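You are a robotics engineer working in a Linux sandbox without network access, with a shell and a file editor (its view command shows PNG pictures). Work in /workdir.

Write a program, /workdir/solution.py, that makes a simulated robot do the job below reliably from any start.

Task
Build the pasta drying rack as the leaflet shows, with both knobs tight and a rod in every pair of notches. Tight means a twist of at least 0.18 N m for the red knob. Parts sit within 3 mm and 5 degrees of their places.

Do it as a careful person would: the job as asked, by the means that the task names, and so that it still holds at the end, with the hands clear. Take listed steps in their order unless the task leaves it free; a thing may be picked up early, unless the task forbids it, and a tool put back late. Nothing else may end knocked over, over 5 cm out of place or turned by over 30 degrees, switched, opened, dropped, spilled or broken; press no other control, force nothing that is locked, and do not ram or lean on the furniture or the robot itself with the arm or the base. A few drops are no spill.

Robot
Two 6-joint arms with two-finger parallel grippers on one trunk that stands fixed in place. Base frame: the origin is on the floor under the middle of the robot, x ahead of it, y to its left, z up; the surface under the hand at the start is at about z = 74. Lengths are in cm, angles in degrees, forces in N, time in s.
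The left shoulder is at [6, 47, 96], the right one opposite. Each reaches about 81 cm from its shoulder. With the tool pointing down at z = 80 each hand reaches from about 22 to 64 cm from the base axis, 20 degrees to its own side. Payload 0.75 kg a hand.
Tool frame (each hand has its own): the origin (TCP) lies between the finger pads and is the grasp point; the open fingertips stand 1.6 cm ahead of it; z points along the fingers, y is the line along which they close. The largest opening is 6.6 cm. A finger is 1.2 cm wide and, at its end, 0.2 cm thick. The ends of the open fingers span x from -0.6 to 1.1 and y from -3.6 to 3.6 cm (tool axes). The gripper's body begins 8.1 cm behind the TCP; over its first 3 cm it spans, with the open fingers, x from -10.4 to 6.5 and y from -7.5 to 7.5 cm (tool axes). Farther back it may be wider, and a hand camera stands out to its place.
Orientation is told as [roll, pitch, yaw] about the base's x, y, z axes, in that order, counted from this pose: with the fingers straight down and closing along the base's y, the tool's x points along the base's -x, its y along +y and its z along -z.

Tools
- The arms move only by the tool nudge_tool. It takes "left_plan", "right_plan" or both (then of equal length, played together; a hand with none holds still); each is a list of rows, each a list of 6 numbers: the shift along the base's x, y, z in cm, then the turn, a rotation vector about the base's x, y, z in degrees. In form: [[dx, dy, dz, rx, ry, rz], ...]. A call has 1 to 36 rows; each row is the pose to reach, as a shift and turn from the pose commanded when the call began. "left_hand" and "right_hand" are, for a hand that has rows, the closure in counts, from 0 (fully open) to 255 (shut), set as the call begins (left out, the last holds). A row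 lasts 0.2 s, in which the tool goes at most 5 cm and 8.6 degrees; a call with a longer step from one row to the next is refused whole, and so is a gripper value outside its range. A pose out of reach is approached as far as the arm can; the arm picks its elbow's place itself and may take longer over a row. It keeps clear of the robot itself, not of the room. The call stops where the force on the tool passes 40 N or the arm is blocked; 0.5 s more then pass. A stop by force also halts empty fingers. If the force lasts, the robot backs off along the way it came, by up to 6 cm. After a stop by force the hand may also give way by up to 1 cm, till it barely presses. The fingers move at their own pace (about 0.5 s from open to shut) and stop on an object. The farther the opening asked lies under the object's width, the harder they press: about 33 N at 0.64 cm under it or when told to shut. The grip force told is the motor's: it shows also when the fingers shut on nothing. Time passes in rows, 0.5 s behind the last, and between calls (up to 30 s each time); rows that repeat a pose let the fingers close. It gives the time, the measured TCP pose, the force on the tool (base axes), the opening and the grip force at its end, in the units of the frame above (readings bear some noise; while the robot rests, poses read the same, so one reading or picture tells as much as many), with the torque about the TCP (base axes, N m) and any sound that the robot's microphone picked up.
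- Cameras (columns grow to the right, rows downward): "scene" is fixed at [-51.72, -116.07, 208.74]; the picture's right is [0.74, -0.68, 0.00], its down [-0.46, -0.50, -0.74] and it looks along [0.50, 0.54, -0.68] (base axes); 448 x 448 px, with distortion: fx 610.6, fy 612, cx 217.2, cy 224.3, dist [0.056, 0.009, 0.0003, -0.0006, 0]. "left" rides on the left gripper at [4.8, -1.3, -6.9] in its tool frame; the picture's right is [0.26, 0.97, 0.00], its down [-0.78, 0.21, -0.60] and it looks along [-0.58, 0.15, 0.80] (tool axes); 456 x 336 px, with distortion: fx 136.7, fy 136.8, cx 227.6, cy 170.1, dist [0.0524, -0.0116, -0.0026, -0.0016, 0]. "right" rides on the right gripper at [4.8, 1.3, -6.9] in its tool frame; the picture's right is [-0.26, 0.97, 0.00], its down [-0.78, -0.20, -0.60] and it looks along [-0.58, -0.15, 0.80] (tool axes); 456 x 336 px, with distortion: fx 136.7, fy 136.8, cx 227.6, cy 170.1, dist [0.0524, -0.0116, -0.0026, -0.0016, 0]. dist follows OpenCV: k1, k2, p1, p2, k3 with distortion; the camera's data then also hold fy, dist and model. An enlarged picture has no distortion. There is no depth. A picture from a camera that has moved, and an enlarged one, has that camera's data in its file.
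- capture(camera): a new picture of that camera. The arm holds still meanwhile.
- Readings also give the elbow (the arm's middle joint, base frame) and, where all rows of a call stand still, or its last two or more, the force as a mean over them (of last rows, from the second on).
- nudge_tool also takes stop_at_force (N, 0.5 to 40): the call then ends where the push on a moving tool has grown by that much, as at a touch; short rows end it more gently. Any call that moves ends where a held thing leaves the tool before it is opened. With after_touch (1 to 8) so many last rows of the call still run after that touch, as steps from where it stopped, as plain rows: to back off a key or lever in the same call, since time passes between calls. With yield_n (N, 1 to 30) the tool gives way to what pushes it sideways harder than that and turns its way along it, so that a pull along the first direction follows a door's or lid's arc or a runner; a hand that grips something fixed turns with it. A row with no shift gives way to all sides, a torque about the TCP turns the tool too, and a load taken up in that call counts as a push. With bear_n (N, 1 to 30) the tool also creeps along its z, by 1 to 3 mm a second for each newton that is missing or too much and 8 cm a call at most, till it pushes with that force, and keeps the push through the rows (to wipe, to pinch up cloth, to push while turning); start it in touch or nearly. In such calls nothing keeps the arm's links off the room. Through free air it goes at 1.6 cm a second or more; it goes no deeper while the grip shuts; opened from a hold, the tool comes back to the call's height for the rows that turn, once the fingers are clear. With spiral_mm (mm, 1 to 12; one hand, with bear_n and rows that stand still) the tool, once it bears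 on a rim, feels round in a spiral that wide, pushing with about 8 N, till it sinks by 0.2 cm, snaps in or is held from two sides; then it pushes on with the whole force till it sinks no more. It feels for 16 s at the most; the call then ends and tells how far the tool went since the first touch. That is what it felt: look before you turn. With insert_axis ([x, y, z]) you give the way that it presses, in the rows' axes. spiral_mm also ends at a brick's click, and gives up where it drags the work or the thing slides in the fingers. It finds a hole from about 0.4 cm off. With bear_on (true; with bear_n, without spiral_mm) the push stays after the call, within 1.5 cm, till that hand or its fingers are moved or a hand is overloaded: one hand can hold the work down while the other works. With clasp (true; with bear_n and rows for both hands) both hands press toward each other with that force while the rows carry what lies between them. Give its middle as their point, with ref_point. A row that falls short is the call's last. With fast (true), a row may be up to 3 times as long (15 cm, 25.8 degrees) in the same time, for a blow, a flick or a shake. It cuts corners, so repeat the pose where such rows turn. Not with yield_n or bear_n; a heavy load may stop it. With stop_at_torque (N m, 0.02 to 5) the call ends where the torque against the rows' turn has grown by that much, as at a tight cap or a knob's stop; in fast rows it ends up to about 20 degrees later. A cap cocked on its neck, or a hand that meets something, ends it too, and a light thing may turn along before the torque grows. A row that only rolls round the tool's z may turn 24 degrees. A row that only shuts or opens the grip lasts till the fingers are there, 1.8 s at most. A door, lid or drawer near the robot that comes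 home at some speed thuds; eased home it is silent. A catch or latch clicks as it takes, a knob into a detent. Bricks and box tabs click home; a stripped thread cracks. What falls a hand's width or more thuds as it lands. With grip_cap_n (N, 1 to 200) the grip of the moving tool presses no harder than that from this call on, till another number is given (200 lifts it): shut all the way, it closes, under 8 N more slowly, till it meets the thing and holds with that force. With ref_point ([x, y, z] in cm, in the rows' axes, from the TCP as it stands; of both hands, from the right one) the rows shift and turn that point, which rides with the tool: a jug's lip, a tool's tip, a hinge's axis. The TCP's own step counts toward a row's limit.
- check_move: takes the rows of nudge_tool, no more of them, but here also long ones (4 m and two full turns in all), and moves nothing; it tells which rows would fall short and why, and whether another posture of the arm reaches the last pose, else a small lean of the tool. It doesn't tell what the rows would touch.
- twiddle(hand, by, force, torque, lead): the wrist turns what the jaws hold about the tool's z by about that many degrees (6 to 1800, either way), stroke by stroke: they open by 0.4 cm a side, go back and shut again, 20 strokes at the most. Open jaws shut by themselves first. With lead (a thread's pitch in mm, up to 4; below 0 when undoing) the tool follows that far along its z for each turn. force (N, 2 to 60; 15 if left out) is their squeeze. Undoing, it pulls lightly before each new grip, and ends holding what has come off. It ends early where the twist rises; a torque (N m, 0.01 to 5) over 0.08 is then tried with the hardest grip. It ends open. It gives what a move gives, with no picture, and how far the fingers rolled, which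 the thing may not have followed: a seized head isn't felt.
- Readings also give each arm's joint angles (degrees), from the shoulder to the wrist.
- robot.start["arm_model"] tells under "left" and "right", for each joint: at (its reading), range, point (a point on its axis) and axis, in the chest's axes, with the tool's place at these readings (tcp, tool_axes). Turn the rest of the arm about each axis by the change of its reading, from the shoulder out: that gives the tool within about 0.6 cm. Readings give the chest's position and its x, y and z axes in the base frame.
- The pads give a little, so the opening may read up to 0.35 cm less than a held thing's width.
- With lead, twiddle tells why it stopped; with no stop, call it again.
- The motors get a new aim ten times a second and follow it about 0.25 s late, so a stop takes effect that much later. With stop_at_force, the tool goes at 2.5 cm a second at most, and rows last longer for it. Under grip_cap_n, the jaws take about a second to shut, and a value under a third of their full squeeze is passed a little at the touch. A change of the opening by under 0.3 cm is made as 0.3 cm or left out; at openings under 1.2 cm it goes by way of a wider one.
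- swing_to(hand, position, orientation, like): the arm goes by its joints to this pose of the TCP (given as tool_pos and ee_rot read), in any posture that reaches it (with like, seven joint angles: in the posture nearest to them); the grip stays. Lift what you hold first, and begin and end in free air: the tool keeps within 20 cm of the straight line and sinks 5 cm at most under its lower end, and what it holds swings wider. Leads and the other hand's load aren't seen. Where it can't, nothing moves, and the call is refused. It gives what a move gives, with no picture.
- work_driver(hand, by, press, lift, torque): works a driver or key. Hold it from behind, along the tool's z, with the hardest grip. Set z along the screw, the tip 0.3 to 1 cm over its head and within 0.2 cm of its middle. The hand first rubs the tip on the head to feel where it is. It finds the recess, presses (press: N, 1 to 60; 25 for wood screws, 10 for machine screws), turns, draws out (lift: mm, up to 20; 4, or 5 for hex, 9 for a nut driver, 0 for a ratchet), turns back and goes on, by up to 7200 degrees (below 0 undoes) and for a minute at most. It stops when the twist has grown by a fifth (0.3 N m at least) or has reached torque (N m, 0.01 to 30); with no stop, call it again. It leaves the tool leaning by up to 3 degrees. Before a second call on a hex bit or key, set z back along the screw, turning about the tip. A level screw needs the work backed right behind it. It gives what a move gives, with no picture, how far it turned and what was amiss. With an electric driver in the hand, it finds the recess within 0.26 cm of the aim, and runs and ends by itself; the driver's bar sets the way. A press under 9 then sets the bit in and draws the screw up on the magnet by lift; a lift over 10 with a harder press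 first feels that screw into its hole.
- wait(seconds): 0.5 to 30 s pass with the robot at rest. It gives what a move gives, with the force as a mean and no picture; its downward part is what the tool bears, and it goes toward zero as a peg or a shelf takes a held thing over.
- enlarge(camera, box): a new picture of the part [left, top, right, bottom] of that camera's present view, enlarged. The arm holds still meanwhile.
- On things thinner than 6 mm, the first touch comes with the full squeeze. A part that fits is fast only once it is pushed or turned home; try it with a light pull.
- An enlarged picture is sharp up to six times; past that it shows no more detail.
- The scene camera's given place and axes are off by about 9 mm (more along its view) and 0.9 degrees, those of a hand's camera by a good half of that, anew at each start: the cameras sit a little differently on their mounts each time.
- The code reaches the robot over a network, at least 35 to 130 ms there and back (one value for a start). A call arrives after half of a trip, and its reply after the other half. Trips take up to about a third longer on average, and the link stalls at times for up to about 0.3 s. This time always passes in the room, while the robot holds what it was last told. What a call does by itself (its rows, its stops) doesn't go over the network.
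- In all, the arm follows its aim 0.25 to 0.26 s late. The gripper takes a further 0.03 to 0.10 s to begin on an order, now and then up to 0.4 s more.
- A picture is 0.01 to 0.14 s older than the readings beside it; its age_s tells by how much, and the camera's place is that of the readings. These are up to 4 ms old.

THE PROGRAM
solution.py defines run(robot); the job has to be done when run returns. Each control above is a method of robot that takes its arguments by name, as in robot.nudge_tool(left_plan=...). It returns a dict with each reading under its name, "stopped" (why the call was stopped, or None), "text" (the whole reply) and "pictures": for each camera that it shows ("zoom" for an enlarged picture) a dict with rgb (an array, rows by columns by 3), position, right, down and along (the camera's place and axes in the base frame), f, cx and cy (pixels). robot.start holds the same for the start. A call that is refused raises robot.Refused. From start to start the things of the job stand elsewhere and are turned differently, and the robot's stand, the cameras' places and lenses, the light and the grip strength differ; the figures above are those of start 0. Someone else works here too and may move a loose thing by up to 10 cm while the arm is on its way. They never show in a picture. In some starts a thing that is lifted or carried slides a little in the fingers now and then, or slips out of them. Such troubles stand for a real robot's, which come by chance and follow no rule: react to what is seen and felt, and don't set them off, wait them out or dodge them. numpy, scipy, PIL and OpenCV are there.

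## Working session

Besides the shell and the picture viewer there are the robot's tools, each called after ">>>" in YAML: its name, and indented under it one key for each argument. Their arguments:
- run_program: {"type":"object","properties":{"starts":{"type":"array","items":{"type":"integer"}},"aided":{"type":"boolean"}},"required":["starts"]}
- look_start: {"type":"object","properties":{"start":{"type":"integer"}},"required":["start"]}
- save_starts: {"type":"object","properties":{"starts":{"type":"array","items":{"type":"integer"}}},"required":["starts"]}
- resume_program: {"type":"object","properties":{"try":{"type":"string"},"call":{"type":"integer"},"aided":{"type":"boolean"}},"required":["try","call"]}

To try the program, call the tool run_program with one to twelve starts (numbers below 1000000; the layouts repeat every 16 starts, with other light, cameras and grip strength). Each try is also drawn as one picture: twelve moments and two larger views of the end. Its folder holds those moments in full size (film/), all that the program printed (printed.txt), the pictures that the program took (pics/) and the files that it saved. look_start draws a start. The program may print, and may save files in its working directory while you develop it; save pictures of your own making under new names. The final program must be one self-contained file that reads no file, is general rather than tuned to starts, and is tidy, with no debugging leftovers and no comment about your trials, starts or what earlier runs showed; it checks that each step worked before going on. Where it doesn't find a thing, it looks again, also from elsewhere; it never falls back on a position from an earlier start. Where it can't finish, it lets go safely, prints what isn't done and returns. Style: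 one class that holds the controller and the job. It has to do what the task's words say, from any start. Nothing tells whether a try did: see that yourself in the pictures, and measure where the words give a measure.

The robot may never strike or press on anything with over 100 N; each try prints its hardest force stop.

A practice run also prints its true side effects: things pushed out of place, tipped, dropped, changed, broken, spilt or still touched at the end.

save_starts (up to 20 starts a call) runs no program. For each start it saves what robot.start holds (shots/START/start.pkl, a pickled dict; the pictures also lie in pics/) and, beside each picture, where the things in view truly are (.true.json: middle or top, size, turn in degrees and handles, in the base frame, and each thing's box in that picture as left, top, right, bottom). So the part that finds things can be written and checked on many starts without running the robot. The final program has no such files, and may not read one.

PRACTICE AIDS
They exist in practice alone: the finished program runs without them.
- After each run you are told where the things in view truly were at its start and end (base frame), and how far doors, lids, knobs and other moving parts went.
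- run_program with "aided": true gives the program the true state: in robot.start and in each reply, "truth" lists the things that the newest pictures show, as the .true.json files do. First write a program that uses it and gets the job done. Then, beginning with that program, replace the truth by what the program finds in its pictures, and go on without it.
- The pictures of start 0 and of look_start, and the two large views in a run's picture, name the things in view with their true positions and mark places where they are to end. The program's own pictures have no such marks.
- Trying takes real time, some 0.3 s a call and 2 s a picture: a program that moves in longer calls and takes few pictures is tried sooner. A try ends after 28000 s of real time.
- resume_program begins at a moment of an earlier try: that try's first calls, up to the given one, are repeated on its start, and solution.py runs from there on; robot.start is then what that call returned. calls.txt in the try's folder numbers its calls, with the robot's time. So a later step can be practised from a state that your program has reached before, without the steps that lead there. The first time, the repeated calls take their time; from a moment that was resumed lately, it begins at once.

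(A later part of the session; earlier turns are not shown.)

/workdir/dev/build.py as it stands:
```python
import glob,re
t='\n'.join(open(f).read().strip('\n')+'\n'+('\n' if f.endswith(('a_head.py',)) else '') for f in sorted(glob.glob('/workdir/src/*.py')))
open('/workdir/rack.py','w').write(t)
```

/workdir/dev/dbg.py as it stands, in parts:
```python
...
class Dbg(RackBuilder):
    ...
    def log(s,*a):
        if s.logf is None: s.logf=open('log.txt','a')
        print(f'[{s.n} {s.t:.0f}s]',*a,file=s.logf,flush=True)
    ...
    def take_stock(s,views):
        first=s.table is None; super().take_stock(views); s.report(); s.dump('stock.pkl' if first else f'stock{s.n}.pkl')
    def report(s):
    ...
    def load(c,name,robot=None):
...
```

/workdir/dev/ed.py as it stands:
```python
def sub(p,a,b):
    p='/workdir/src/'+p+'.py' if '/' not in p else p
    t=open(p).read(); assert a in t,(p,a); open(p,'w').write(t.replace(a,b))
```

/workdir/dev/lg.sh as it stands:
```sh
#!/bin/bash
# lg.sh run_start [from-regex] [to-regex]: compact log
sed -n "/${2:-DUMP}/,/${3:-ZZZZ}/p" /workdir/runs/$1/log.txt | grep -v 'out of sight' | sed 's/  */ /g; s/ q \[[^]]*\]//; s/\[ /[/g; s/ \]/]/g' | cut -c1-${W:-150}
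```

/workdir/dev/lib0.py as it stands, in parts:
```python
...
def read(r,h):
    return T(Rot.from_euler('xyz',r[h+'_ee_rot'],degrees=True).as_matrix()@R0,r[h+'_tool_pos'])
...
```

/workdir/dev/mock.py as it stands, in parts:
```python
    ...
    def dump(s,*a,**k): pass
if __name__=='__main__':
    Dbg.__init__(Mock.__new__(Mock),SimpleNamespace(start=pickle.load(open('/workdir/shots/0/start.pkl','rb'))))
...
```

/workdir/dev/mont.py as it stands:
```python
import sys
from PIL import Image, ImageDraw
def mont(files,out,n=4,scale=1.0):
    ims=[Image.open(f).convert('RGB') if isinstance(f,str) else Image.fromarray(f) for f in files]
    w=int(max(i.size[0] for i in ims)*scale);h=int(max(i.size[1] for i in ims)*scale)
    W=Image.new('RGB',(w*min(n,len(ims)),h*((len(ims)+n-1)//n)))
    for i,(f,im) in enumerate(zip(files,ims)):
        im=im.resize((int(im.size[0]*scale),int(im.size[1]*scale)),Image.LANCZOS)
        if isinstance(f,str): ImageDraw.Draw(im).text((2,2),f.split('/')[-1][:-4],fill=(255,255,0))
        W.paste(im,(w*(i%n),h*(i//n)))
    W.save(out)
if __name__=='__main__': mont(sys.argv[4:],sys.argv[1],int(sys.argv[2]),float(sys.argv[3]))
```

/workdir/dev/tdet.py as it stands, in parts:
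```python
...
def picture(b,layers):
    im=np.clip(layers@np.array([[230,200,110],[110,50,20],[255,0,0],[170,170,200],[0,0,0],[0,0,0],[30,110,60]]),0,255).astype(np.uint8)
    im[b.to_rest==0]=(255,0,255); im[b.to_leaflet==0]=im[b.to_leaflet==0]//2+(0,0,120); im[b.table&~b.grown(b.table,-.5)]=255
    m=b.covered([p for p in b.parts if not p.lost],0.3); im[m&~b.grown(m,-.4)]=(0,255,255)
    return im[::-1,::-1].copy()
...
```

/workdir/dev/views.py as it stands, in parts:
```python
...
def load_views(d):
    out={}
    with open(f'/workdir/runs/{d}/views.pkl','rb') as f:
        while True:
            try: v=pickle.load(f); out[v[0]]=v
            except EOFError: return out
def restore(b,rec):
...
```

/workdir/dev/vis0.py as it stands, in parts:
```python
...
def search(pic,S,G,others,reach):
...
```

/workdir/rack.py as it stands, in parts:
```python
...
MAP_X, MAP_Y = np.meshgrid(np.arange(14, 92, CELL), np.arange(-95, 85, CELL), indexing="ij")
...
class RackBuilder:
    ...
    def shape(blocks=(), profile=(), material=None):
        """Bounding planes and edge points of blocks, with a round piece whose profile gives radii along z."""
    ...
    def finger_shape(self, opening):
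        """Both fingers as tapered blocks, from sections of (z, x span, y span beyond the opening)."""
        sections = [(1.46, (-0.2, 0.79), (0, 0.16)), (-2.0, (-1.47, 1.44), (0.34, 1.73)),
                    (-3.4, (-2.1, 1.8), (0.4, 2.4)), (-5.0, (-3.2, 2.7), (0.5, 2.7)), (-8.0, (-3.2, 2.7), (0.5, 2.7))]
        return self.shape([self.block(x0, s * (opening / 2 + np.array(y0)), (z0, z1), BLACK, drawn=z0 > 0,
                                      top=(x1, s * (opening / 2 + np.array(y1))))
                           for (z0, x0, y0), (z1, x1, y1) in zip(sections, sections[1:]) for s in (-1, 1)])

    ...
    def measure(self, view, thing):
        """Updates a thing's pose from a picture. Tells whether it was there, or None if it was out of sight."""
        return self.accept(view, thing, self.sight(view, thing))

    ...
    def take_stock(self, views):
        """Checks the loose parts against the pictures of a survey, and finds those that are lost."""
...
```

```bash
cd /workdir/dev; cat > /tmp/e.py <<'E'
from ed import sub
sub('b_init','''            arm.green = (-0.27, -0.15, 105.0)
''','')
sub('b_init','''            arm.lens = SimpleNamespace(''','''            tints = self.tints(picture["rgb"][20:170, 100:356])
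            arm.green = arm.usual_green = np.median(tints[tints[:, 0] < np.percentile(tints[:, 0], 40)], 0)
            arm.lens = SimpleNamespace(''')
sub('e_state','''        colours = image[::3, ::3].reshape(-1, 3) + 4
        colours = colours[(colours[:, 0] < 0.86 * colours[:, 1]) & (colours[:, 2] < 0.97 * colours[:, 1])]
        if len(colours) > 2000:
            arm.green = (*np.median(np.log(colours[:, [0, 2]] / colours[:, [1]]), 0), np.median(colours.mean(1)))
''','''        tints = self.tints(image)
        tints = tints[np.abs(tints - arm.usual_green)[:, :2].max(1) < 0.1]
        if len(tints) > 2000:
            arm.green = np.median(tints, 0)
''')
sub('c_vision','''    @staticmethod
    def likeness(''','''    @staticmethod
    def tints(image):
        """For a sample of pixels: the logarithms of red and of blue over green, and the brightness."""
        colours = cv2.blur(image.astype(np.float32), (3, 3))[::3, ::3].reshape(-1, 3) + 4
        return np.c_[np.log(colours[:, [0, 2]] / colours[:, [1]]), colours.mean(1)]

    @staticmethod
    def likeness(''')
E
PYTHONPATH=.:$PYTHONPATH python3 /tmp/e.py; python3 build.py
cat > t7.py <<'E'
# replay survey of a run with fresh state
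from views import *
def replay(d,n=10):
    V=load_views(d); os.chdir('/workdir/runs/'+d)
    b=Dbg.load('stock.pkl'); b.logf=open('/tmp/replay.txt','w'); b.table=None; b.to_leaflet=np.full(MAP_X.shape,99.); b.to_rest=b.to_leaflet.copy(); b.dump=lambda *a:0; b.flush=lambda:0
    restore(b,V[1]); views=[]
    for a in b.arms:
        t=b.tints(cv2.imread(f'pics/000_{a.name}.png')[20:170,100:356,::-1]); a.green=a.usual_green=np.median(t[t[:,0]<np.percentile(t[:,0],40)],0)
    for i in range(1,n+1):
        id,arm,image,green,focal,centre,joints,cov,states=V[i]; arm=getattr(b,arm)
        for t,s in zip(b.things,states):
            if t.kind=='arm': t.opening=s[4]; t.shape=b.finger_shape(s[4]); t.joints=joints[t.name]
        t=b.tints(image); t=t[np.abs(t-arm.usual_green)[:,:2].max(1)<0.1]; arm.green=np.median(t,0)
        v=SimpleNamespace(arm=arm,image=image.astype(np.float32),green=arm.green,focal=focal,centre=centre,joints=joints,size=np.array(image.shape[1::-1]),id=id,canvas=np.clip(255*(image/255)**0.8,0,255).astype(np.uint8))
        views.append(v); b.measure(v,arm)
    b.take_stock(views); return b,views
if __name__=='__main__':
    b,views=replay(sys.argv[1]); print([a.usual_green for a in b.arms]); print(open('/tmp/replay.txt').read().replace('  ',' '))
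E
python3 t7.py 027_start16 | grep -v ' rod ' | cut -c1-100
```

```text
[array([-0.57,  0.03, 97.78], dtype=float32), array([ -0.3 ,  -0.12, 109.7 ], dtype=float32)]
[22 19s]  v 1 left OK q=0.76/0.60 n=104 d [ 0.3  0.42 0.48 -0.12 -0.15 0.21]
[22 19s]  v 2 left OK q=0.80/0.59 n=104 d [-0.  0.  0.02 0.08 -0.04 0.03]
[22 19s]  v 3 left OK q=0.82/0.58 n=104 d [ 0.  0.01 0.01 -0.02 -0.03 0.03]
[22 19s]  v 4 left OK q=0.65/0.27 n=104 d [-0.  0.01 0.02 0.01 -0.02 0.03]
[22 19s]  v 5 right OK q=0.81/0.68 n=104 d [ 0.65 0.45 0.02 -0.01 -0.37 -0.24]
[22 19s]  v 6 right OK q=0.82/0.61 n=104 d [-0.  -0.  0.02 -0.07 -0.07 -0.03]
[22 19s]  v 7 right OK q=0.81/0.57 n=104 d [-0.  -0.  0.  -0.02 -0.01 -0.01]
[22 19s]  v 8 right OK q=0.77/0.54 n=104 d [-0.  0.  0.01 -0.  -0.01 0. ]
[22 19s]  v 9 right OK q=0.81/0.56 n=104 d [-0.  -0.  0.01 0.01 -0.01 -0.01]
[22 19s]  v 10 right OK q=0.75/0.51 n=104 d [ 0.  -0.  0.01 -0.02 0.04 -0.02]
[22 19s]  v 5 base 1 OK q=0.85/0.76 n=269 d [-0.05 -0.12 -0.07 0.36 -0.13 0.47]
[22 19s]  v 2 base 1 OK q=0.83/0.56 n=243 d [ 0.34 0.25 0.22 -1.87 -1.24 1.58]
[22 19s]  v 8 base 1 OK q=0.87/0.52 n=257 d [-0.25 -0.56 0.21 -0.  0.51 -0.32]
[22 19s]  v 1 base 1 OK q=0.73/0.40 n=97 d [-0.2  0.04 -0.17 -0.29 0.21 -0. ]
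[22 19s]  v 2 base 1 OK q=0.83/0.52 n=244 d [ 0.02 0.01 0.01 -0.12 -0.15 -0.04]
[22 19s]  v 5 base 1 OK q=0.85/0.58 n=268 d [ 0.  0.02 -0.03 0.14 -0.06 0.09]
[22 19s]  v 6 base 1 OK q=0.78/0.51 n=201 d [ 0.01 0.05 -0.  0.05 0.01 -0.05]
[22 19s]  v 7 base 1 OK q=0.81/0.50 n=102 d [-0.12 0.11 0.14 0.15 0.25 -0.05]
[22 19s]  v 8 base 1 OK q=0.87/0.51 n=255 d [-0.02 -0.  -0.03 -0.08 0.08 -0.04]
[22 19s]  v 8 upright 1 OK q=0.83/0.50 n=138 d [ 0.01 0.05 -1.18 0.47 0.02 -0.07]
[22 19s]  v 10 upright 1 OK q=0.84/0.50 n=60 d [ 0.03 -0.05 0.19 0.01 -0.16 -0.02]
[22 19s]  v 7 upright 1 OK q=0.82/0.50 n=98 d [ 0.  -0.07 0.05 -0.07 -0.03 -0.16]
[22 19s]  v 7 upright 2 OK q=0.85/0.50 n=125 d [ 0.01 -0.04 -0.87 0.65 0.04 -0. ]
[22 19s]  v 6 upright 2 OK q=0.86/0.50 n=86 d [ 0.02 0.03 0.  0.  -0.01 0.03]
[22 19s]  v 5 upright 2 OK q=0.86/0.50 n=109 d [-0.07 -0.03 -0.13 0.01 0.14 -0.1 ]
[22 19s]  v 9 tray 1 OK q=0.88/0.50 n=225 d [ 0.03 0.16 -0.08 -0.04 0.1  1.67]
[22 19s]  v 10 tray 1 OK q=0.88/0.50 n=200 d [-0.  -0.13 -0.01 0.01 0.01 -0.02]
[22 19s]  v 8 tray 1 OK q=0.87/0.51 n=267 d [-0.1 -0.08 -0.06 0.09 0.07 -0.05]
[22 19s]  v 10 knob 1 OK q=0.87/0.50 n=31 d [-0.08 -0.13 -0.01 -0.01 -0.  0.01]
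[22 19s]  v 7 knob 1 OK q=0.87/0.50 n=29 d [-0.02 -0.03 0.01 -0.02 0.01 -0.01]
[22 19s]  v 6 knob 1 OK q=0.87/0.50 n=24 d [-0.07 0.01 -0.02 0.02 0.03 -0.05]
[22 19s]  v 10 knob 2 OK q=0.87/0.50 n=35 d [-0.09 0.04 -0.01 -0.01 0.  -0. ]
[22 19s]  v 7 knob 2 OK q=0.87/0.50 n=32 d [-0.01 -0.02 0.  -0.01 0.01 -0.01]
[22 19s]  v 6 knob 2 OK q=0.87/0.50 n=33 d [-0.04 0.01 -0.02 0.02 0.02 -0.02]
[22 19s]  v 6 bearer 1 OK q=0.83/0.51 n=128 d [ 0.05 -0.2  0.01 -0.  -0.  -1.19]
[22 19s]  v 1 bearer 1 OK q=0.81/0.50 n=119 d [0.03 0.  0.01 0.01 0.02 0.01]
[22 19s]  v 7 bearer 1 OK q=0.84/0.50 n=109 d [-0.04 -0.06 -0.01 -0.06 0.02 -0.01]
[22 19s]  v 6 bearer 2 OK q=0.79/0.51 n=108 d [-0.03 -0.09 -0.  0.03 -0.  0.47]
[22 19s]  v 1 bearer 2 OK q=0.82/0.50 n=59 d [ 0.01 -0.03 -0.  -0.  -0.02 0.07]
[22 19s]  v 7 bearer 2 OK q=0.83/0.50 n=114 d [-0.04 -0.  -0.02 0.02 0.01 0.08]
[22 19s] right bias [-0.06 -0.06 0.11 -0.79 0.26 3.27] sd [0.09 0.1 0.15 0.06 0.1 0.11] cam [ 3.99 0
[22 19s] left bias [-1.5  0.17 0.19 3.16 -2.28 3.55] sd [0.1 0.13 0.21 0.12 0.2 0.14] cam [ 4.41 -1.
[22 19s] base 1 [47.49 -9.16 75.53] -83.1 on None
[22 19s] tray 1 [ 40.62 -53.98 74.89] 76.7 on None
[22 19s] upright 1 [ 42.65 -36.86 75.3 ] -0.5 on None
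[22 19s] upright 2 [ 34.79 -30.82 75.3 ] 9.1 on None
[22 19s] bearer 1 [31.57 -9.97 74.9 ] 83.8 on None
[22 19s] bearer 2 [ 23.11 -11.38 74.9 ] 90.5 on None
[22 19s] knob 1 [ 28.57 -51.48 75.1 ] 0.0 on None
[22 19s] knob 2 [ 26.9 -46.3 75.1] -0.0 on None
```

```bash
cd /workdir; W=165 dev/lg.sh 027_start18 "DUMP stock" "154 176s. SETBACK" | grep -v 'settled' | head -120
```

```text
[22 20s] DUMP stock.pkl call 22
[23 28s] drive left 5 8.7s at [33.04 42.38 103.4] miss [-0.04 -0.08 0.6 -0.25 -1.11 -0.] F [-4.8, 0.5, -3.0] o 6.61
[23 28s] GRASP right tray 1 1
[24 30s] drive right 19 2.2s at [46.13 -52.7 81.89] miss [0.27 -0.14 0.22 0.16 -0.76 -0.66] F [-6.1, 0.2, 1.5] o 2.6
[25 30s] v 11 tray 1 OK q=0.87/0.54 n=315 d [0.07 0.14 -0.04 0.06 -0.08 -0.02]
[26 32s] drive right 3 1.3s at [46.49 -52.75 78.44] miss [-0.02 0. 0.17 -0.2 -0.27 0.06] F [-1.0, 0.6, 2.7] o 2.6
[27 32s] v 12 tray 1 OK q=0.86/0.50 n=199 d [0.04 -0.01 0. 0.02 -0.03 -0.28]
[28 33s] drive right 2 1.1s at [46.62 -52.84 76.17] miss [-0.14 0.1 -0.07 -0.06 0.24 0.21] F [0.8, 0.3, 2.7] o 2.6
[29 34s] gripped 0.22
[30 36s] drive right 5 1.4s at [46.44 -52.98 81.95] miss [0.21 0.05 0.2 0.09 -0.07 0.2] F [1.3, 0.3, -6.4] o 0.22
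[31 36s] v 13 tray 1 OK q=0.85/0.50 n=52 d [0.01 0.04 -0.03 0.36 -0.04 -0.07]
[31 36s] LAY right tray 1 [32.5 -61. 74.]
[32 39s] drive right 15 3.8s at [37.63 -64.31 80.34] miss [-0.21 0.02 -0.13 0.26 0.29 -0.06] F [5.7, -3.7, -4.2] o 0.22
[33 39s] v 14 tray 1 OK q=0.84/0.50 n=52 d [0.03 -0.08 0.06 -0.44 -0.27 -0.24]
[34 41s] drive right 3 1.3s at [37.07 -64.19 76.69] miss [0.32 -0.11 0.23 -0.15 -0.37 0.14] F [-0.7, -0.2, 0.4] o 0.22
[35 42s] drive right 1 1.0s at [37.43 -64.32 76.09] miss [-0.04 0.02 -0.07 -0.17 -0.05 0.05] F [-4.2, 2.6, 1.9] o 0.22
[37 44s] drive right 5 1.6s at [37.74 -64.6 82.27] miss [-0.2 0.18 -0.22 0.1 0.21 -0.08] F [0.9, -0.8, -4.8] o 2.24
[38 44s] v 15 tray 1 OK q=0.83/0.55 n=310 d [-0.08 -0.1 -0.23 -0.52 0.16 0.45]
[38 44s] GRASP right upright 1 17
[39 48s] drive right 22 4.0s at [46.12 -34.65 81.94] miss [0.07 0.01 0.12 0.08 -0.08 -0.41] F [-6.6, -2.9, 0.1] o 4.62
[40 48s] v 16 upright 1 OK q=0.87/0.50 n=193 d [-0.05 -0.04 0.06 -0.05 0.03 -0.01]
[41 49s] drive right 2 1.3s at [46.28 -34.68 79.77] miss [-0.04 -0.01 -0.21 0. -0.05 0.24] F [0.8, 0.8, 2.6] o 4.62
[42 49s] v 17 upright 1 OK q=0.86/0.50 n=183 d [-0.08 0.01 0.02 -0.03 0.1 -0.03]
[43 51s] drive right 3 1.3s at [46.11 -34.7 76.06] miss [0.15 0.01 -0. -0.18 0.09 0.25] F [1.5, 0.2, 2.5] o 4.62
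[44 52s] gripped 2.52
[45 53s] drive right 5 1.4s at [46.17 -34.67 81.93] miss [-0.08 -0.01 0.13 0.14 -0.13 -0.03] F [0.3, 0.0, -6.2] o 2.52
[46 53s] v 18 upright 1 OK q=0.85/0.79 n=119 d [-0.11 -0.04 -0.05 -0.13 0.09 -1.98]
[46 53s] LAY right upright 1 [44.5 -68.5 75.3]
[47 56s] drive right 19 2.6s at [47.05 -68.42 79.97] miss [0.14 -0.07 0.01 0.15 0.03 -0.04] F [-6.6, 3.9, -0.2] o 2.52
[48 56s] v 19 upright 1 OK q=0.85/0.65 n=120 d [-0.03 0. 0. -0.01 0.06 0.]
[49 57s] drive right 3 1.3s at [47.29 -68.48 76.83] miss [-0.11 -0.02 -0.06 -0.12 -0.29 -0.25] F [-4.8, 2.9, 1.8] o 2.52
[50 58s] drive right 1 1.0s at [47.31 -68.47 75.96] miss [-0.13 -0.02 -0.09 0.09 0.13 -0.27] F [0.4, -0.2, 5.8] o 2.52
[52 61s] drive right 4 1.4s at [47.47 -68.73 81.76] miss [-0.17 0.05 0.16 0.18 0.16 0.42] F [0.0, 0.0, -4.0] o 4.51
[53 61s] v 20 upright 1 OK q=0.87/0.50 n=204 d [0.04 -0.06 0.02 0.01 0.13 0.02]
[53 61s] GRASP right upright 2 17
[54 64s] drive right 22 3.1s at [47.59 -24.9 82.4] miss [-0.01 0.02 -0.34 -0.48 0.12 -0.69] F [-5.1, -2.6, -1.4] o 4.51
[55 64s] v 21 upright 2 OK q=0.87/0.50 n=208 d [-0.05 -0.06 0.09 0.04 -0.04 -0.01]
[56 65s] drive right 2 1.4s at [47.63 -25.05 79.39] miss [0.01 0.1 0.17 0.11 -0.06 0.12] F [0.8, 0.4, 2.6] o 4.51
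[57 65s] v 22 upright 2 OK q=0.87/0.50 n=180 d [-0.06 -0. -0.02 0. 0.08 -0.02]
[58 67s] drive right 3 1.3s at [47.71 -25.05 76.15] miss [-0.09 0.1 -0.09 0.1 0.05 0.35] F [1.6, 1.0, 2.2] o 4.51
[59 68s] gripped 2.52
[60 69s] drive right 5 1.4s at [47.62 -24.99 81.75] miss [0.08 -0.04 0.34 0.19 -0.33 0.21] F [0.2, 0.3, -5.6] o 2.52
[61 69s] v 23 upright 2 OK q=0.85/0.82 n=125 d [-0.09 -0.05 0.01 -0.55 0.21 -1.73]
[61 69s] LAY right upright 2 [39.56 -45.74 75.3]
[62 73s] drive right 17 3.2s at [40.46 -42.94 80.25] miss [-0.16 -0.03 -0.24 -0.03 0.25 0.2] F [6.8, 0.5, -3.7] o 2.52
[63 73s] v 24 upright 2 OK q=0.85/0.68 n=123 d [0.02 -0. 0. 0.03 0.1 -0.14]
[64 74s] drive right 3 1.3s at [40.11 -43.08 76.71] miss [0.19 0.11 0.11 -0.05 0. -0.2] F [1.3, 0.2, 2.2] o 2.52
[65 75s] drive right 1 1.0s at [40.27 -43.04 76.18] miss [0.03 0.07 -0.26 -0.04 0.06 -0.01] F [-8.6, -0.2, 8.7] o 2.52
[67 78s] drive right 4 1.5s at [40.53 -43.12 82.17] miss [-0.05 0.04 -0.1 0.1 0.3 -0.02] F [-0.7, 1.1, -4.3] o 4.51
[68 78s] v 25 upright 2 OK q=0.87/0.50 n=206 d [-0.03 -0.04 0.02 0.27 0.07 -0.02]
[68 78s] SLIDE [52. -48. 74. 0. 0. 74.74]
[68 78s] GRASP right base 1 23
[69 81s] drive right 27 3.2s at [56.67 -19.78 83.19] miss [0.38 -0.07 -0.09 0.22 -0.56 0.04] F [-7.3, -5.3, 0.4] o 3.11
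[70 82s] drive right 1 0.8s at [57.15 -19.64 83.37] miss [-0.14 -0.18 -0.12 -0.56 0.06 0.02] F [-0.7, -1.4, 0.5] o 3.11
[71 82s] v 26 base 1 OK q=0.86/0.50 n=119 d [-0.06 -0.01 0.14 0.04 0.08 -0.02]
[72 83s] drive right 3 1.3s at [57.78 -19.94 79.81] miss [-0.14 -0. -0.15 -0.15 0.72 0.] F [-4.3, -2.5, 1.8] o 3.11
[73 83s] v 27 base 1 OK q=0.86/0.50 n=113 d [-0.03 0. 0.05 0.17 0.06 -0.07]
[74 84s] drive right 2 1.3s at [57.99 -20.11 77.01] miss [0.06 0.12 0.2 0.19 -0.27 -0.06] F [-8.0, -5.1, 2.9] o 3.14
[75 85s] drive right 1 0.8s at [58.07 -20.03 77.13] miss [-0.02 0.04 0.08 0.07 -0.2 0.] F [-1.5, -1.6, -3.0] o 3.11
[76 86s] gripped 1.46
[77 88s] drive right 3 1.5s at [56.65 -22.09 77.05] miss [0.5 -1.55 0.14 -0.35 0.05 -1.16] F [9.8, 8.1, -1.8] o 1.46
[78 88s] v 28 base 1 OK q=0.81/0.50 n=90 d [-0.02 -0.12 0.03 0.19 0.04 -0.54]
[79 90s] drive right 4 1.8s at [55.73 -25.69 76.96] miss [0.57 -1.67 0.23 -0.27 -0.03 -1.83] F [9.2, 8.8, -1.4] o 1.46
[80 90s] v 29 base 1 OK q=0.81/0.50 n=90 d [0.01 0.07 0.02 0.13 0.05 0.25]
[81 92s] drive right 4 1.8s at [54.96 -29.59 76.91] miss [0.49 -1.5 0.28 0.02 -0.32 -2.33] F [8.6, 6.2, -0.5] o 1.46
[82 92s] v 30 base 1 OK q=0.80/0.50 n=91 d [0. 0.04 0. 0.11 0.04 0.12]
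[83 93s] drive right 4 1.8s at [54.11 -33.27 76.88] miss [0.5 -1.54 0.3 -0.16 -0.39 -2.34] F [8.1, 5.4, -0.2] o 1.46
[84 93s] v 31 base 1 OK q=0.80/0.51 n=94 d [0.01 -0.01 -0. 0.08 0.05 -0.05]
[85 95s] drive right 4 1.8s at [53.41 -37.1 76.88] miss [0.34 -1.45 0.3 -0.01 -0.37 -2.21] F [7.0, 6.0, 0.3] o 1.46
[86 95s] v 32 base 1 OK q=0.79/0.50 n=90 d [0.01 0.02 -0.02 0.05 0.03 0.13]
[87 97s] drive right 4 1.8s at [52.67 -40.92 76.9] miss [0.22 -1.35 0.28 -0.11 -0.49 -2.01] F [8.2, 4.5, -0.3] o 1.46
[88 97s] v 33 base 1 OK q=0.80/0.50 n=91 d [0.01 -0.01 -0.02 0.02 0.04 0.06]
[89 99s] drive right 4 1.7s at [51.89 -44.64 76.92] miss [0.13 -1.34 0.26 -0.17 -0.4 -2.01] F [8.1, 4.0, 0.4] o 1.46
[90 99s] v 34 base 1 OK q=0.82/0.51 n=92 d [0.01 -0.03 -0.03 0.06 0.05 -0.06]
[91 100s] drive right 4 1.8s at [51.16 -48.42 76.92] miss [-0.01 -1.28 0.27 -0.41 -0.54 -2.04] F [8.2, 3.4, -0.2] o 1.46
[92 100s] v 35 base 1 OK q=0.81/0.51 n=91 d [0.01 -0.06 -0.03 0.1 0.05 -0.1]
[93 102s] drive right 4 1.8s at [50.37 -52.06 76.94] miss [-0.09 -1.33 0.24 -0.05 -0.4 -1.79] F [9.6, 2.6, -0.5] o 1.46
[94 102s] v 36 base 1 OK q=0.81/0.51 n=90 d [0.01 0.06 -0.04 -0.01 0. 0.26]
[95 104s] drive right 4 1.8s at [49.52 -56.05 76.94] miss [-0.1 -1.05 0.25 -0.21 -0.49 -1.77] F [3.5, 1.9, -0.4] o 1.46
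[96 104s] v 37 base 1 OK q=0.81/0.51 n=92 d [0.02 -0.02 -0.06 0.02 0.01 -0.01]
[97 106s] drive right 4 1.6s at [48.74 -60.01 77.12] miss [-0.17 -0.8 0.06 -0.13 -0.5 -1.63] F [-3.6, 3.5, -1.4] o 1.46
[98 106s] v 38 base 1 OK q=0.80/0.42 n=93 d [0.01 -0.02 -0.03 0.02 0.04 -0.02]
[99 107s] drive right 1 1.2s at [48.69 -60.21 77.14] miss [-0.11 -0.6 0.04 -0.11 -0.47 -1.36] F [5.0, 0.5, -0.1] o 1.46
[100 107s] v 39 base 1 OK q=0.80/0.36 n=94 d [0.01 -0.01 -0.03 -0.04 0.05 0.04]
[101 108s] drive right 1 1.2s at [48.68 -60.22 77.14] miss [0.01 0.01 0. 0. -0.01 0.01] F [-1.0, 0.7, 0.0] o 1.46
[103 110s] drive right 5 1.4s at [47.83 -60.04 82.98] miss [-0.07 0.08 0.09 0.09 -0.29 -0.25] F [6.6, -2.7, -4.1] o 2.55
[104 112s] drive right 14 1.8s at [54.77 -47.42 95.57] miss [0.02 0.07 -0.05 0.09 0.14 -0.17] F [-9.6, 0.1, -1.2] o 6.55
[105 112s] v 40 base 1 OK q=0.87/0.58 n=258 d [-0.03 -0.08 0.04 -0. -0.03 0.05]
[105 112s] SLID [-0.15 0.63 0. 0. 0. 1.44]
[105 112s] DUMP f00.pkl call 105
[105 112s] FILL tray
[105 112s] GRASP right tray 1 1
[106 116s] drive right 21 3.6s at [37.77 -64.37 82.15] miss [-0.16 -0.16 -0.05 0.09 0.08 0.43] F [6.5, -3.3, -2.3] o 2.55
[107 116s] v 41 tray 1 OK q=0.85/0.56 n=307 d [0.05 0.11 -0.28 -0.57 0.06 0.12]
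[108 117s] drive right 3 1.4s at [37.45 -64.58 78.45] miss [0.11 0.08 0.15 -0.17 -0.3 -0.19] F [0.4, -0.7, 1.8] o 2.55
[109 117s] v 42 tray 1 OK q=0.81/0.50 n=200 d [0.1 0.1 -0.01 -0.01 -0.01 0.02]
[110 118s] drive right 2 1.3s at [37.41 -64.39 76.04] miss [0.06 -0.01 0.06 -0.11 -0.06 -0.06] F [1.3, -0.8, 3.8] o 2.55
[111 119s] gripped 0.22
[112 121s] drive right 5 1.4s at [37.46 -64.43 82.11] miss [-0.04 0.03 -0.12 0.24 0.33 -0.25] F [-0.1, -0.2, -6.5] o 0.22
[113 121s] v 43 tray 1 OK q=0.84/0.50 n=50 d [0.07 -0.06 0.05 -0.21 -0.38 -0.51]
[114 123s] drive right 18 1.9s at [55.5 -51.72 82.55] miss [0.24 -0.21 0.01 0.11 -0.15 0.1] F [-8.8, 0.2, -0.3] o 0.22
[115 123s] drive right 1 0.8s at [55.9 -52.11 82.32] miss [-0.15 0.18 0.04 0.06 -0.17 0.14] F [-9.1, 0.8, -0.9] o 0.22
[116 123s] v 44 tray 1 BAD q=0.16/0.16 n=52 d [0. -0. 0.01 -0. -0.05 -0.06]
[116 123s] SETBACK RuntimeError('tray 1 does not show in the right hand') ['assemble', 'fill', 'fit_part', 'look_at_seat', 'in_hand']
[116 123s] DUMP set116.pkl call 116
[116 123s] INSPECT
[117 127s] drive right 9 3.4s at [54.91 -35.11 86.59] miss [0.2 -0.18 0.02 -0.2 -0.01 -0.4] F [1.2, -0.4, -5.8] o 0.22
[118 127s] v 45 base 1 OK q=0.82/0.11 n=120 d [0.05 1.17 -0.04 0.28 0.14 4.6]
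[119 132s] drive right 16 4.9s at [50.66 -59.73 86.61] miss [-0.19 0.29 -0.01 -0.08 -0.01 0.02] F [9.9, -1.9, -2.7] o 0.22
[120 132s] v 46 base 1 BAD q=0.01/0.01 n=98 d [0.01 -0. -0. 0. -0. -0.01]
[120 132s] INSPECTED 0 lost []
[120 132s] LAY right tray 1 [32.5 -61. 74.]
[121 137s] drive right 22 5.6s at [37.33 -64.58 79.94] miss [0.05 0.07 0.02 -0.06 -0.01 0.38] F [1.0, -0.3, 1.4] o 0.22
[122 137s] v 47 tray 1 OK q=0.82/0.49 n=52 d [0.01 -0.01 -0. -0.09 0.03 -0.06]
[123 139s] drive right 3 1.3s at [37.41 -64.47 76.8] miss [-0.04 -0.06 -0.05 0.27 0.18 -0.14] F [0.9, -0.7, 2.5] o 0.22
[124 140s] drive right 1 1.0s at [37.39 -64.42 75.99] miss [-0.02 -0.1 -0.15 -0.01 -0.11 -0.16] F [-5.9, 3.5, 9.7] o 0.22
[126 142s] drive right 5 1.4s at [37.36 -64.54 81.99] miss [0.04 0.07 -0.11 -0.03 -0.04 0.23] F [-0.7, 0.2, -4.4] o 2.24
[127 142s] v 48 tray 1 OK q=0.85/0.56 n=309 d [-0.2 0.04 -0.23 -0.46 0.08 0.95]
[127 142s] GRASP right upright 2 20
[128 149s] drive right 24 6.4s at [40.1 -43.64 82.1] miss [0.04 0.02 -0.04 -0.33 0.32 -0.04] F [7.4, 0.0, -2.1] o 4.62
```

View /workdir/runs/027_start18/film.png

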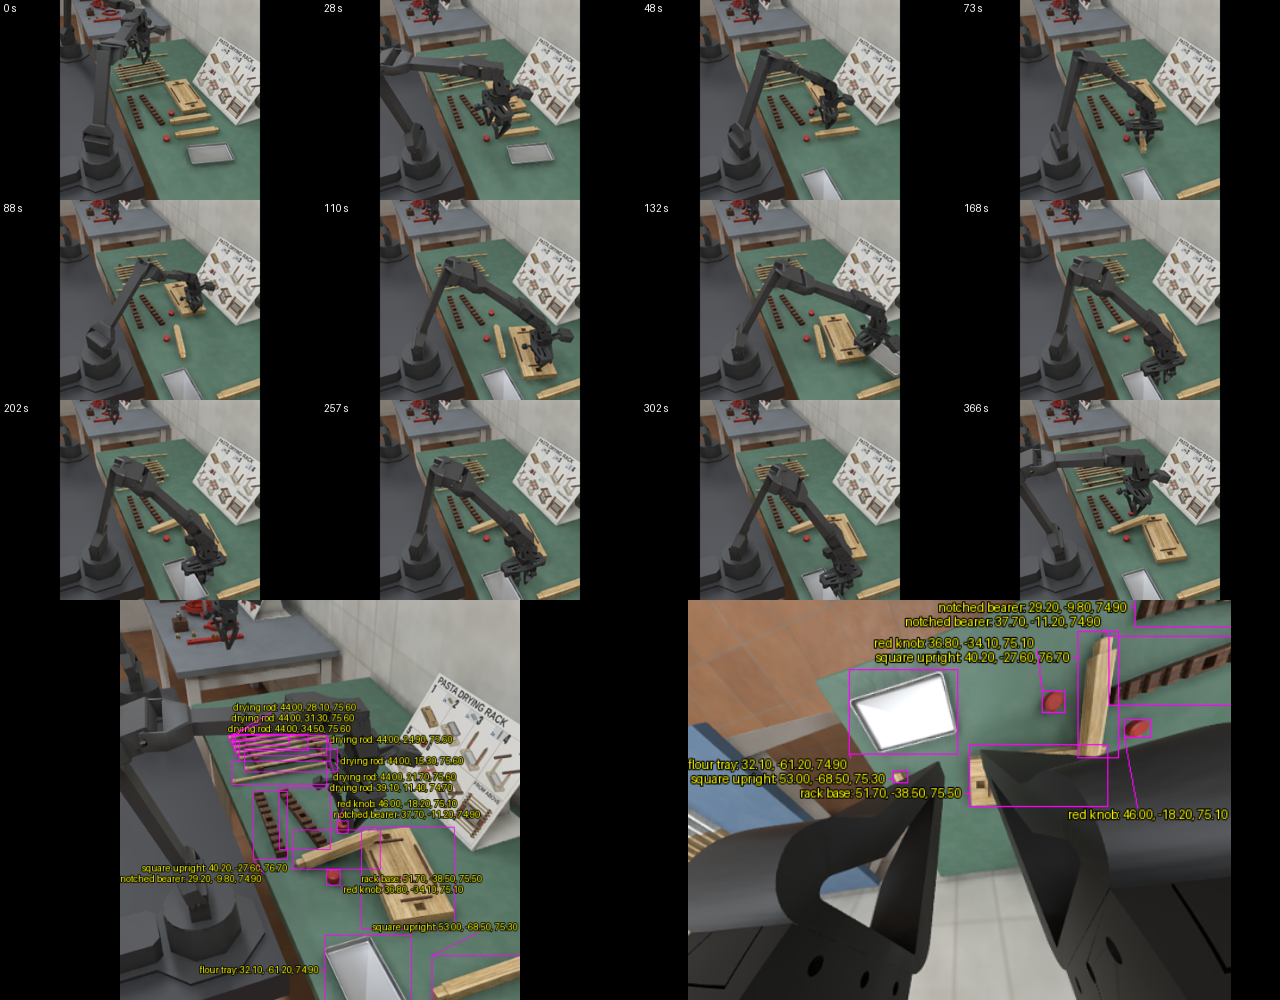

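```bash
cd /workdir; python3 dev/mont.py /tmp/m.png 3 1 runs/027_start18/v04[0456].jpg runs/027_start18/v05[3-4].jpg; W=150 dev/lg.sh 027_start18 "127 142s. GRASP" "220 265s. SETBACK" | grep -v 'settled\|drive' | head -60; grep -v 'drive\|settled' runs/027_start18/log.txt | grep -i 'reply' | cut -c1-200
```

```text
[127 142s] GRASP right upright 2 20
[129 149s] v 49 upright 2 OK q=0.87/0.50 n=148 d [-0.06 0.03 -0.07 -0. -0.01 0.01]
[131 150s] v 50 upright 2 OK q=0.86/0.50 n=145 d [-0.06 0. -0.01 -0.01 -0.07 -0.]
[133 153s] gripped 2.52
[135 154s] v 51 upright 2 OK q=0.86/0.76 n=109 d [-0.07 0.01 -0.01 0.18 -0.47 0.02]
[135 154s] LAY right upright 2 [49. -28. 75.3]
[137 158s] v 52 upright 2 OK q=0.70/0.52 n=108 d [-0.01 -0. 0.02 -0.03 0.11 -0.15]
[139 160s] REPLY nudge_tool ['stopped in row 3 (right hand): the force on the tool passed its limit at 46 N (the readings are from after the stop); th
[140 161s] PLAYFAIL from [24.36 35.93 94.68 1.44 48.53 24.05] at [24.46 34.37 95.41 1.3 49.52 24.61] to [24.36 38.68 95.76 1.74 46.28 23.11]
[143 164s] v 53 upright 2 OK q=0.44/0.17 n=157 d [0. 0.48 -0.97 1.75 0.04 -0.01]
[143 164s] DUMP f00.pkl call 143
[143 164s] FILL tray
[143 164s] GRASP right tray 1 1
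[145 168s] v 54 tray 1 OK q=0.84/0.56 n=309 d [0.03 0.03 -0.2 -0.4 0.04 0.04]
[147 169s] v 55 tray 1 OK q=0.81/0.50 n=200 d [0.08 0.04 -0.01 -0.01 -0.01 0.1]
[149 172s] gripped 0.22
[151 173s] v 56 tray 1 OK q=0.85/0.50 n=52 d [0. -0.07 0.06 -0.23 -0.18 -0.53]
[154 176s] v 57 tray 1 OK q=0.43/0.16 n=50 d [-0. -0. 0. -0.02 -0. -0.02]
[154 176s] v 57 base 1 BAD q=0.23/0.07 n=33 d [0. 0.08 -0.01 0.04 0.02 -0.09]
[154 176s] SETBACK RuntimeError('base 1 is not where it was') ['assemble', 'fill', 'fit_part', 'look_at_seat']
[154 176s] DUMP set154.pkl call 154
[154 176s] LAY right tray 1 [32.5 -61. 74.]
[156 179s] v 58 tray 1 OK q=0.85/0.50 n=50 d [0. -0.01 0.01 -0.02 -0.02 -0.01]
[161 184s] v 59 tray 1 OK q=0.85/0.56 n=308 d [-0.09 0.08 -0.17 -0.33 0.05 0.78]
[161 184s] INSPECT
[163 186s] v 60 base 1 OK q=0.55/0.06 n=261 d [0.03 0. 0.08 0.41 -0.27 0.23]
[165 191s] v 61 base 1 BAD q=0.06/0.01 n=254 d [0. 0.05 -0.01 0.06 -0.01 -0.02]
[165 191s] INSPECTED 0 lost []
[165 191s] DUMP f00.pkl call 165
[165 191s] FILL tray
[165 191s] GRASP right tray 1 1
[167 197s] v 62 tray 1 OK q=0.84/0.55 n=313 d [0.03 0.01 -0.15 -0.33 0.01 -0.02]
[169 198s] v 63 tray 1 OK q=0.83/0.50 n=194 d [0.08 0.04 -0.01 0. -0.01 0.07]
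[171 201s] gripped 0.22
[173 202s] v 64 tray 1 OK q=0.85/0.50 n=50 d [0.04 -0.07 0.04 -0.41 -0.23 -0.39]
[176 205s] v 65 tray 1 BAD q=0.15/0.16 n=21 d [0.05 0. -0. 0. -0.21 -0.04]
[176 205s] SETBACK RuntimeError('tray 1 does not show in the right hand') ['assemble', 'fill', 'fit_part', 'look_at_seat', 'in_hand']
[176 205s] DUMP set176.pkl call 176
[176 205s] LAY right tray 1 [32.5 -61. 74.]
[178 210s] v 66 tray 1 OK q=0.85/0.50 n=50 d [-0. -0.04 0.01 -0. -0.02 -0.32]
[183 214s] v 67 tray 1 OK q=0.85/0.56 n=313 d [-0.06 0.1 -0.15 -0.31 0.04 0.9]
[183 214s] INSPECT
[185 217s] v 68 base 1 OK q=0.53/0.05 n=257 d [-0.02 0.02 0.07 0.23 0.09 -0.04]
[187 222s] v 69 base 1 BAD q=0.06/0.01 n=252 d [-0. 0.05 -0.01 0.05 -0. -0.02]
[187 222s] INSPECTED 0 lost []
[187 222s] DUMP f00.pkl call 187
[187 222s] FILL tray
[187 222s] GRASP right tray 1 4
[189 224s] v 70 tray 1 OK q=0.86/0.54 n=310 d [-0.13 -0.11 -0.12 0.17 -0.02 -0.13]
[191 225s] v 71 tray 1 OK q=0.86/0.50 n=198 d [-0.07 -0.06 -0. -0. 0.01 -0.12]
[193 228s] gripped 0.22
[195 229s] v 72 tray 1 OK q=0.81/0.50 n=58 d [-0.04 0.06 -0.04 0.99 -0.23 0.11]
[198 235s] v 73 tray 1 BAD q=0.38/0.16 n=58 d [0.02 0. 0.01 0.04 -0.1 -0.05]
[198 235s] SETBACK RuntimeError('tray 1 does not show in the right hand') ['assemble', 'fill', 'fit_part', 'look_at_seat', 'in_hand']
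[198 235s] DUMP set198.pkl call 198
[198 235s] LAY right tray 1 [32.5 -61. 74.]
[200 240s] v 74 tray 1 OK q=0.84/0.50 n=56 d [-0.02 -0.05 0.02 0.35 -0.24 -0.6]
[205 244s] v 75 tray 1 OK q=0.84/0.56 n=316 d [-0.04 0.11 -0.13 -0.26 0.01 0.73]
[205 244s] INSPECT
[207 247s] v 76 base 1 OK q=0.55/0.06 n=262 d [0.03 0.01 0.05 0.18 0.06 -0.01]
[139 160s] REPLY nudge_tool ['stopped in row 3 (right hand): the force on the tool passed its limit at 46 N (the readings are from after the stop); the commanded pose is now the measured one']
```

View /tmp/m.png

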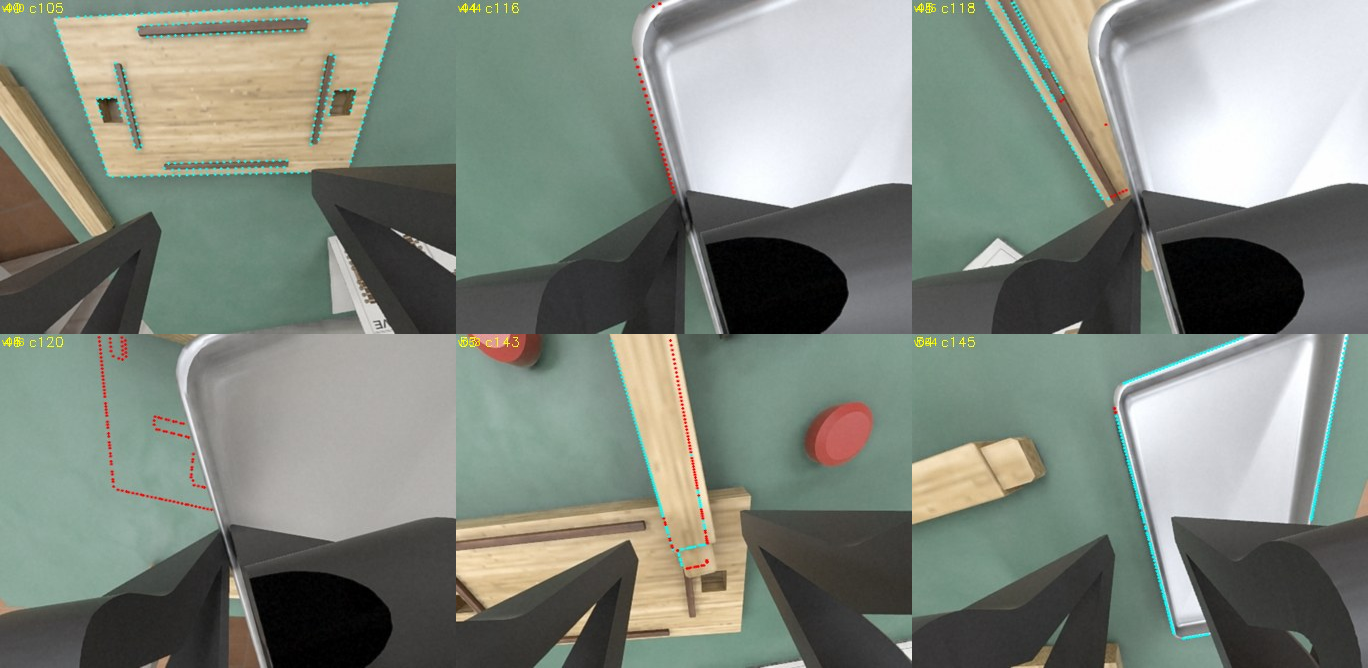

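```bash
cd /workdir; cat > dev/qs.py <<'E'
import re,glob,sys,numpy as np,collections
D=collections.defaultdict(list)
for f in sorted(sum([glob.glob(f'/workdir/runs/{p}/log.txt') for p in sys.argv[1:]],[])):
    on=False
    for l in open(f):
        if 'DUMP' in l: on=True
        m=re.search(r'v (\d+) (\w+) (\d )?(OK|BAD) q=([\d.]+)/([\d.]+) n=(\d+)',l)
        if m and on: D[m[2]].append((float(m[5]),float(m[6]),int(m[7]),f.split('/')[3][-7:],int(m[1])))
for k,v in D.items():
    a=np.array([x[:2] for x in v]); print(k,len(v),'q',np.percentile(a[:,0],[1,5,25,50]).round(2),'w',np.percentile(a[:,1],[1,5,25,50]).round(2))
    print('   ',' '.join(f'{x[3][5:]}:{x[4]}={x[0]}/{x[1]}/{x[2]}' for x in v if x[0]<0.6 or x[1]<0.25)[:1500])
E
python3 dev/qs.py 027_start17 027_start19 '027_start2*'
```

```text
upright 459 q [0.69 0.75 0.83 0.85] w [0.19 0.47 0.5  0.5 ]
    21:43=0.84/0.17/101 22:54=0.01/0.01/132 23:50=0.83/0.06/97 26:51=0.81/0.19/100 27:73=0.81/0.12/44 27:78=0.82/0.19/92 27:117=0.59/0.37/57
bearer 310 q [0.54 0.6  0.8  0.83] w [0.27 0.37 0.51 0.52]
    17:89=0.7/0.17/77 21:72=0.57/0.35/90 21:73=0.54/0.35/90 21:74=0.54/0.35/84 21:75=0.55/0.35/85 21:76=0.54/0.37/85 21:77=0.54/0.34/90 24:84=0.32/0.05/80 24:84=0.78/0.13/68 24:116=0.59/0.35/79 24:117=0.58/0.38/79 26:81=0.56/0.4/83 26:82=0.56/0.34/82 26:83=0.58/0.37/77 26:84=0.59/0.38/78 26:85=0.58/0.38/73
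base 404 q [0.65 0.71 0.79 0.82] w [0.07 0.29 0.5  0.51]
    17:46=0.78/0.15/83 21:26=0.82/0.07/162 21:51=0.71/0.23/78 24:62=0.8/0.24/76 24:72=0.81/0.19/80 25:24=0.77/0.07/136 25:25=0.77/0.07/137 25:26=0.76/0.05/136 25:27=0.76/0.03/137 25:28=0.76/0.05/136 26:26=0.82/0.22/161 26:62=0.68/0.14/106 27:81=0.67/0.23/99 27:84=0.72/0.19/82 27:90=0.74/0.17/80 27:101=0.61/0.09/99
tray 364 q [0.48 0.54 0.7  0.78] w [0.21 0.32 0.48 0.5 ]
    17:46=0.55/0.5/192 17:47=0.57/0.46/198 17:48=0.54/0.49/277 17:54=0.52/0.33/254 19:53=0.77/0.21/235 20:37=0.53/0.48/183 20:38=0.5/0.43/202 20:39=0.53/0.45/261 21:44=0.59/0.5/208 21:47=0.47/0.43/259 21:52=0.5/0.24/214 21:53=0.47/0.28/273 21:57=0.58/0.46/137 21:63=0.51/0.33/77 21:64=0.59/0.31/163 21:65=0.46/0.38/125 22:52=0.49/0.22/193 22:53=0.56/0.47/263 22:70=0.71/0.22/200 22:72=0.54/0.47/255 23:44=0.53/0.5/197 23:45=0.5/0.1/201 23:46=0.45/0.28/254 23:50=0.59/0.48/217 23:53=0.57/0.37/178 23:54=0.52/0.36/257 24:63=0.49/0.41/183 24:77=0.54/0.5/199 25:71=0.57/0.5/256 26:43=0.54/0.46/259 26:48=0.64/0.23/207 26:50=0.63/0.18/206 26:52=0.5/0.38/196 26:61=0.63/0.18/207 27:78=0.63/0.21/209 27:85=0.55/0.41/202 27:89=0.48/0.45/192 27:90=0.55/0.4/182 27:91=0.48/0.31/202 27:101=0.58/0.49/247
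left 16 q [0.59 0.62 0.76 0.81] w [0.3  0.3  0.5  0.52]
    27:33=0.58/0.3/99
right 24 q [0.63 0.67 0.81 0.84] w [0.33 0.38 0.51 0.51]
    
knob 162 q [0.41 0.65 0.71 0.75] w [0.21 0.44 0.5  0.5 ]
    23:69=0.37/0.07/63 23:69=0.43/0.3/77 23:70=0.53/0.36/76 27:27=0.02/0.02/67 27:42=0.48/0.3/62
rod 64 q [0.69 0.76 0.83 0.85] w [0.5 0.5 0.5 0.5]
    
```

```bash
cd /workdir/runs; python3 ../dev/mont.py /tmp/m.png 3 1 027_start25/v024.jpg 027_start21/v026.jpg 027_start21/v047.jpg 027_start23/v045.jpg 027_start21/v073.jpg 027_start23/v069.jpg 027_start27/v101.jpg 027_start23/v050.jpg 027_start27/v042.jpg
```

```text
(no output)
```

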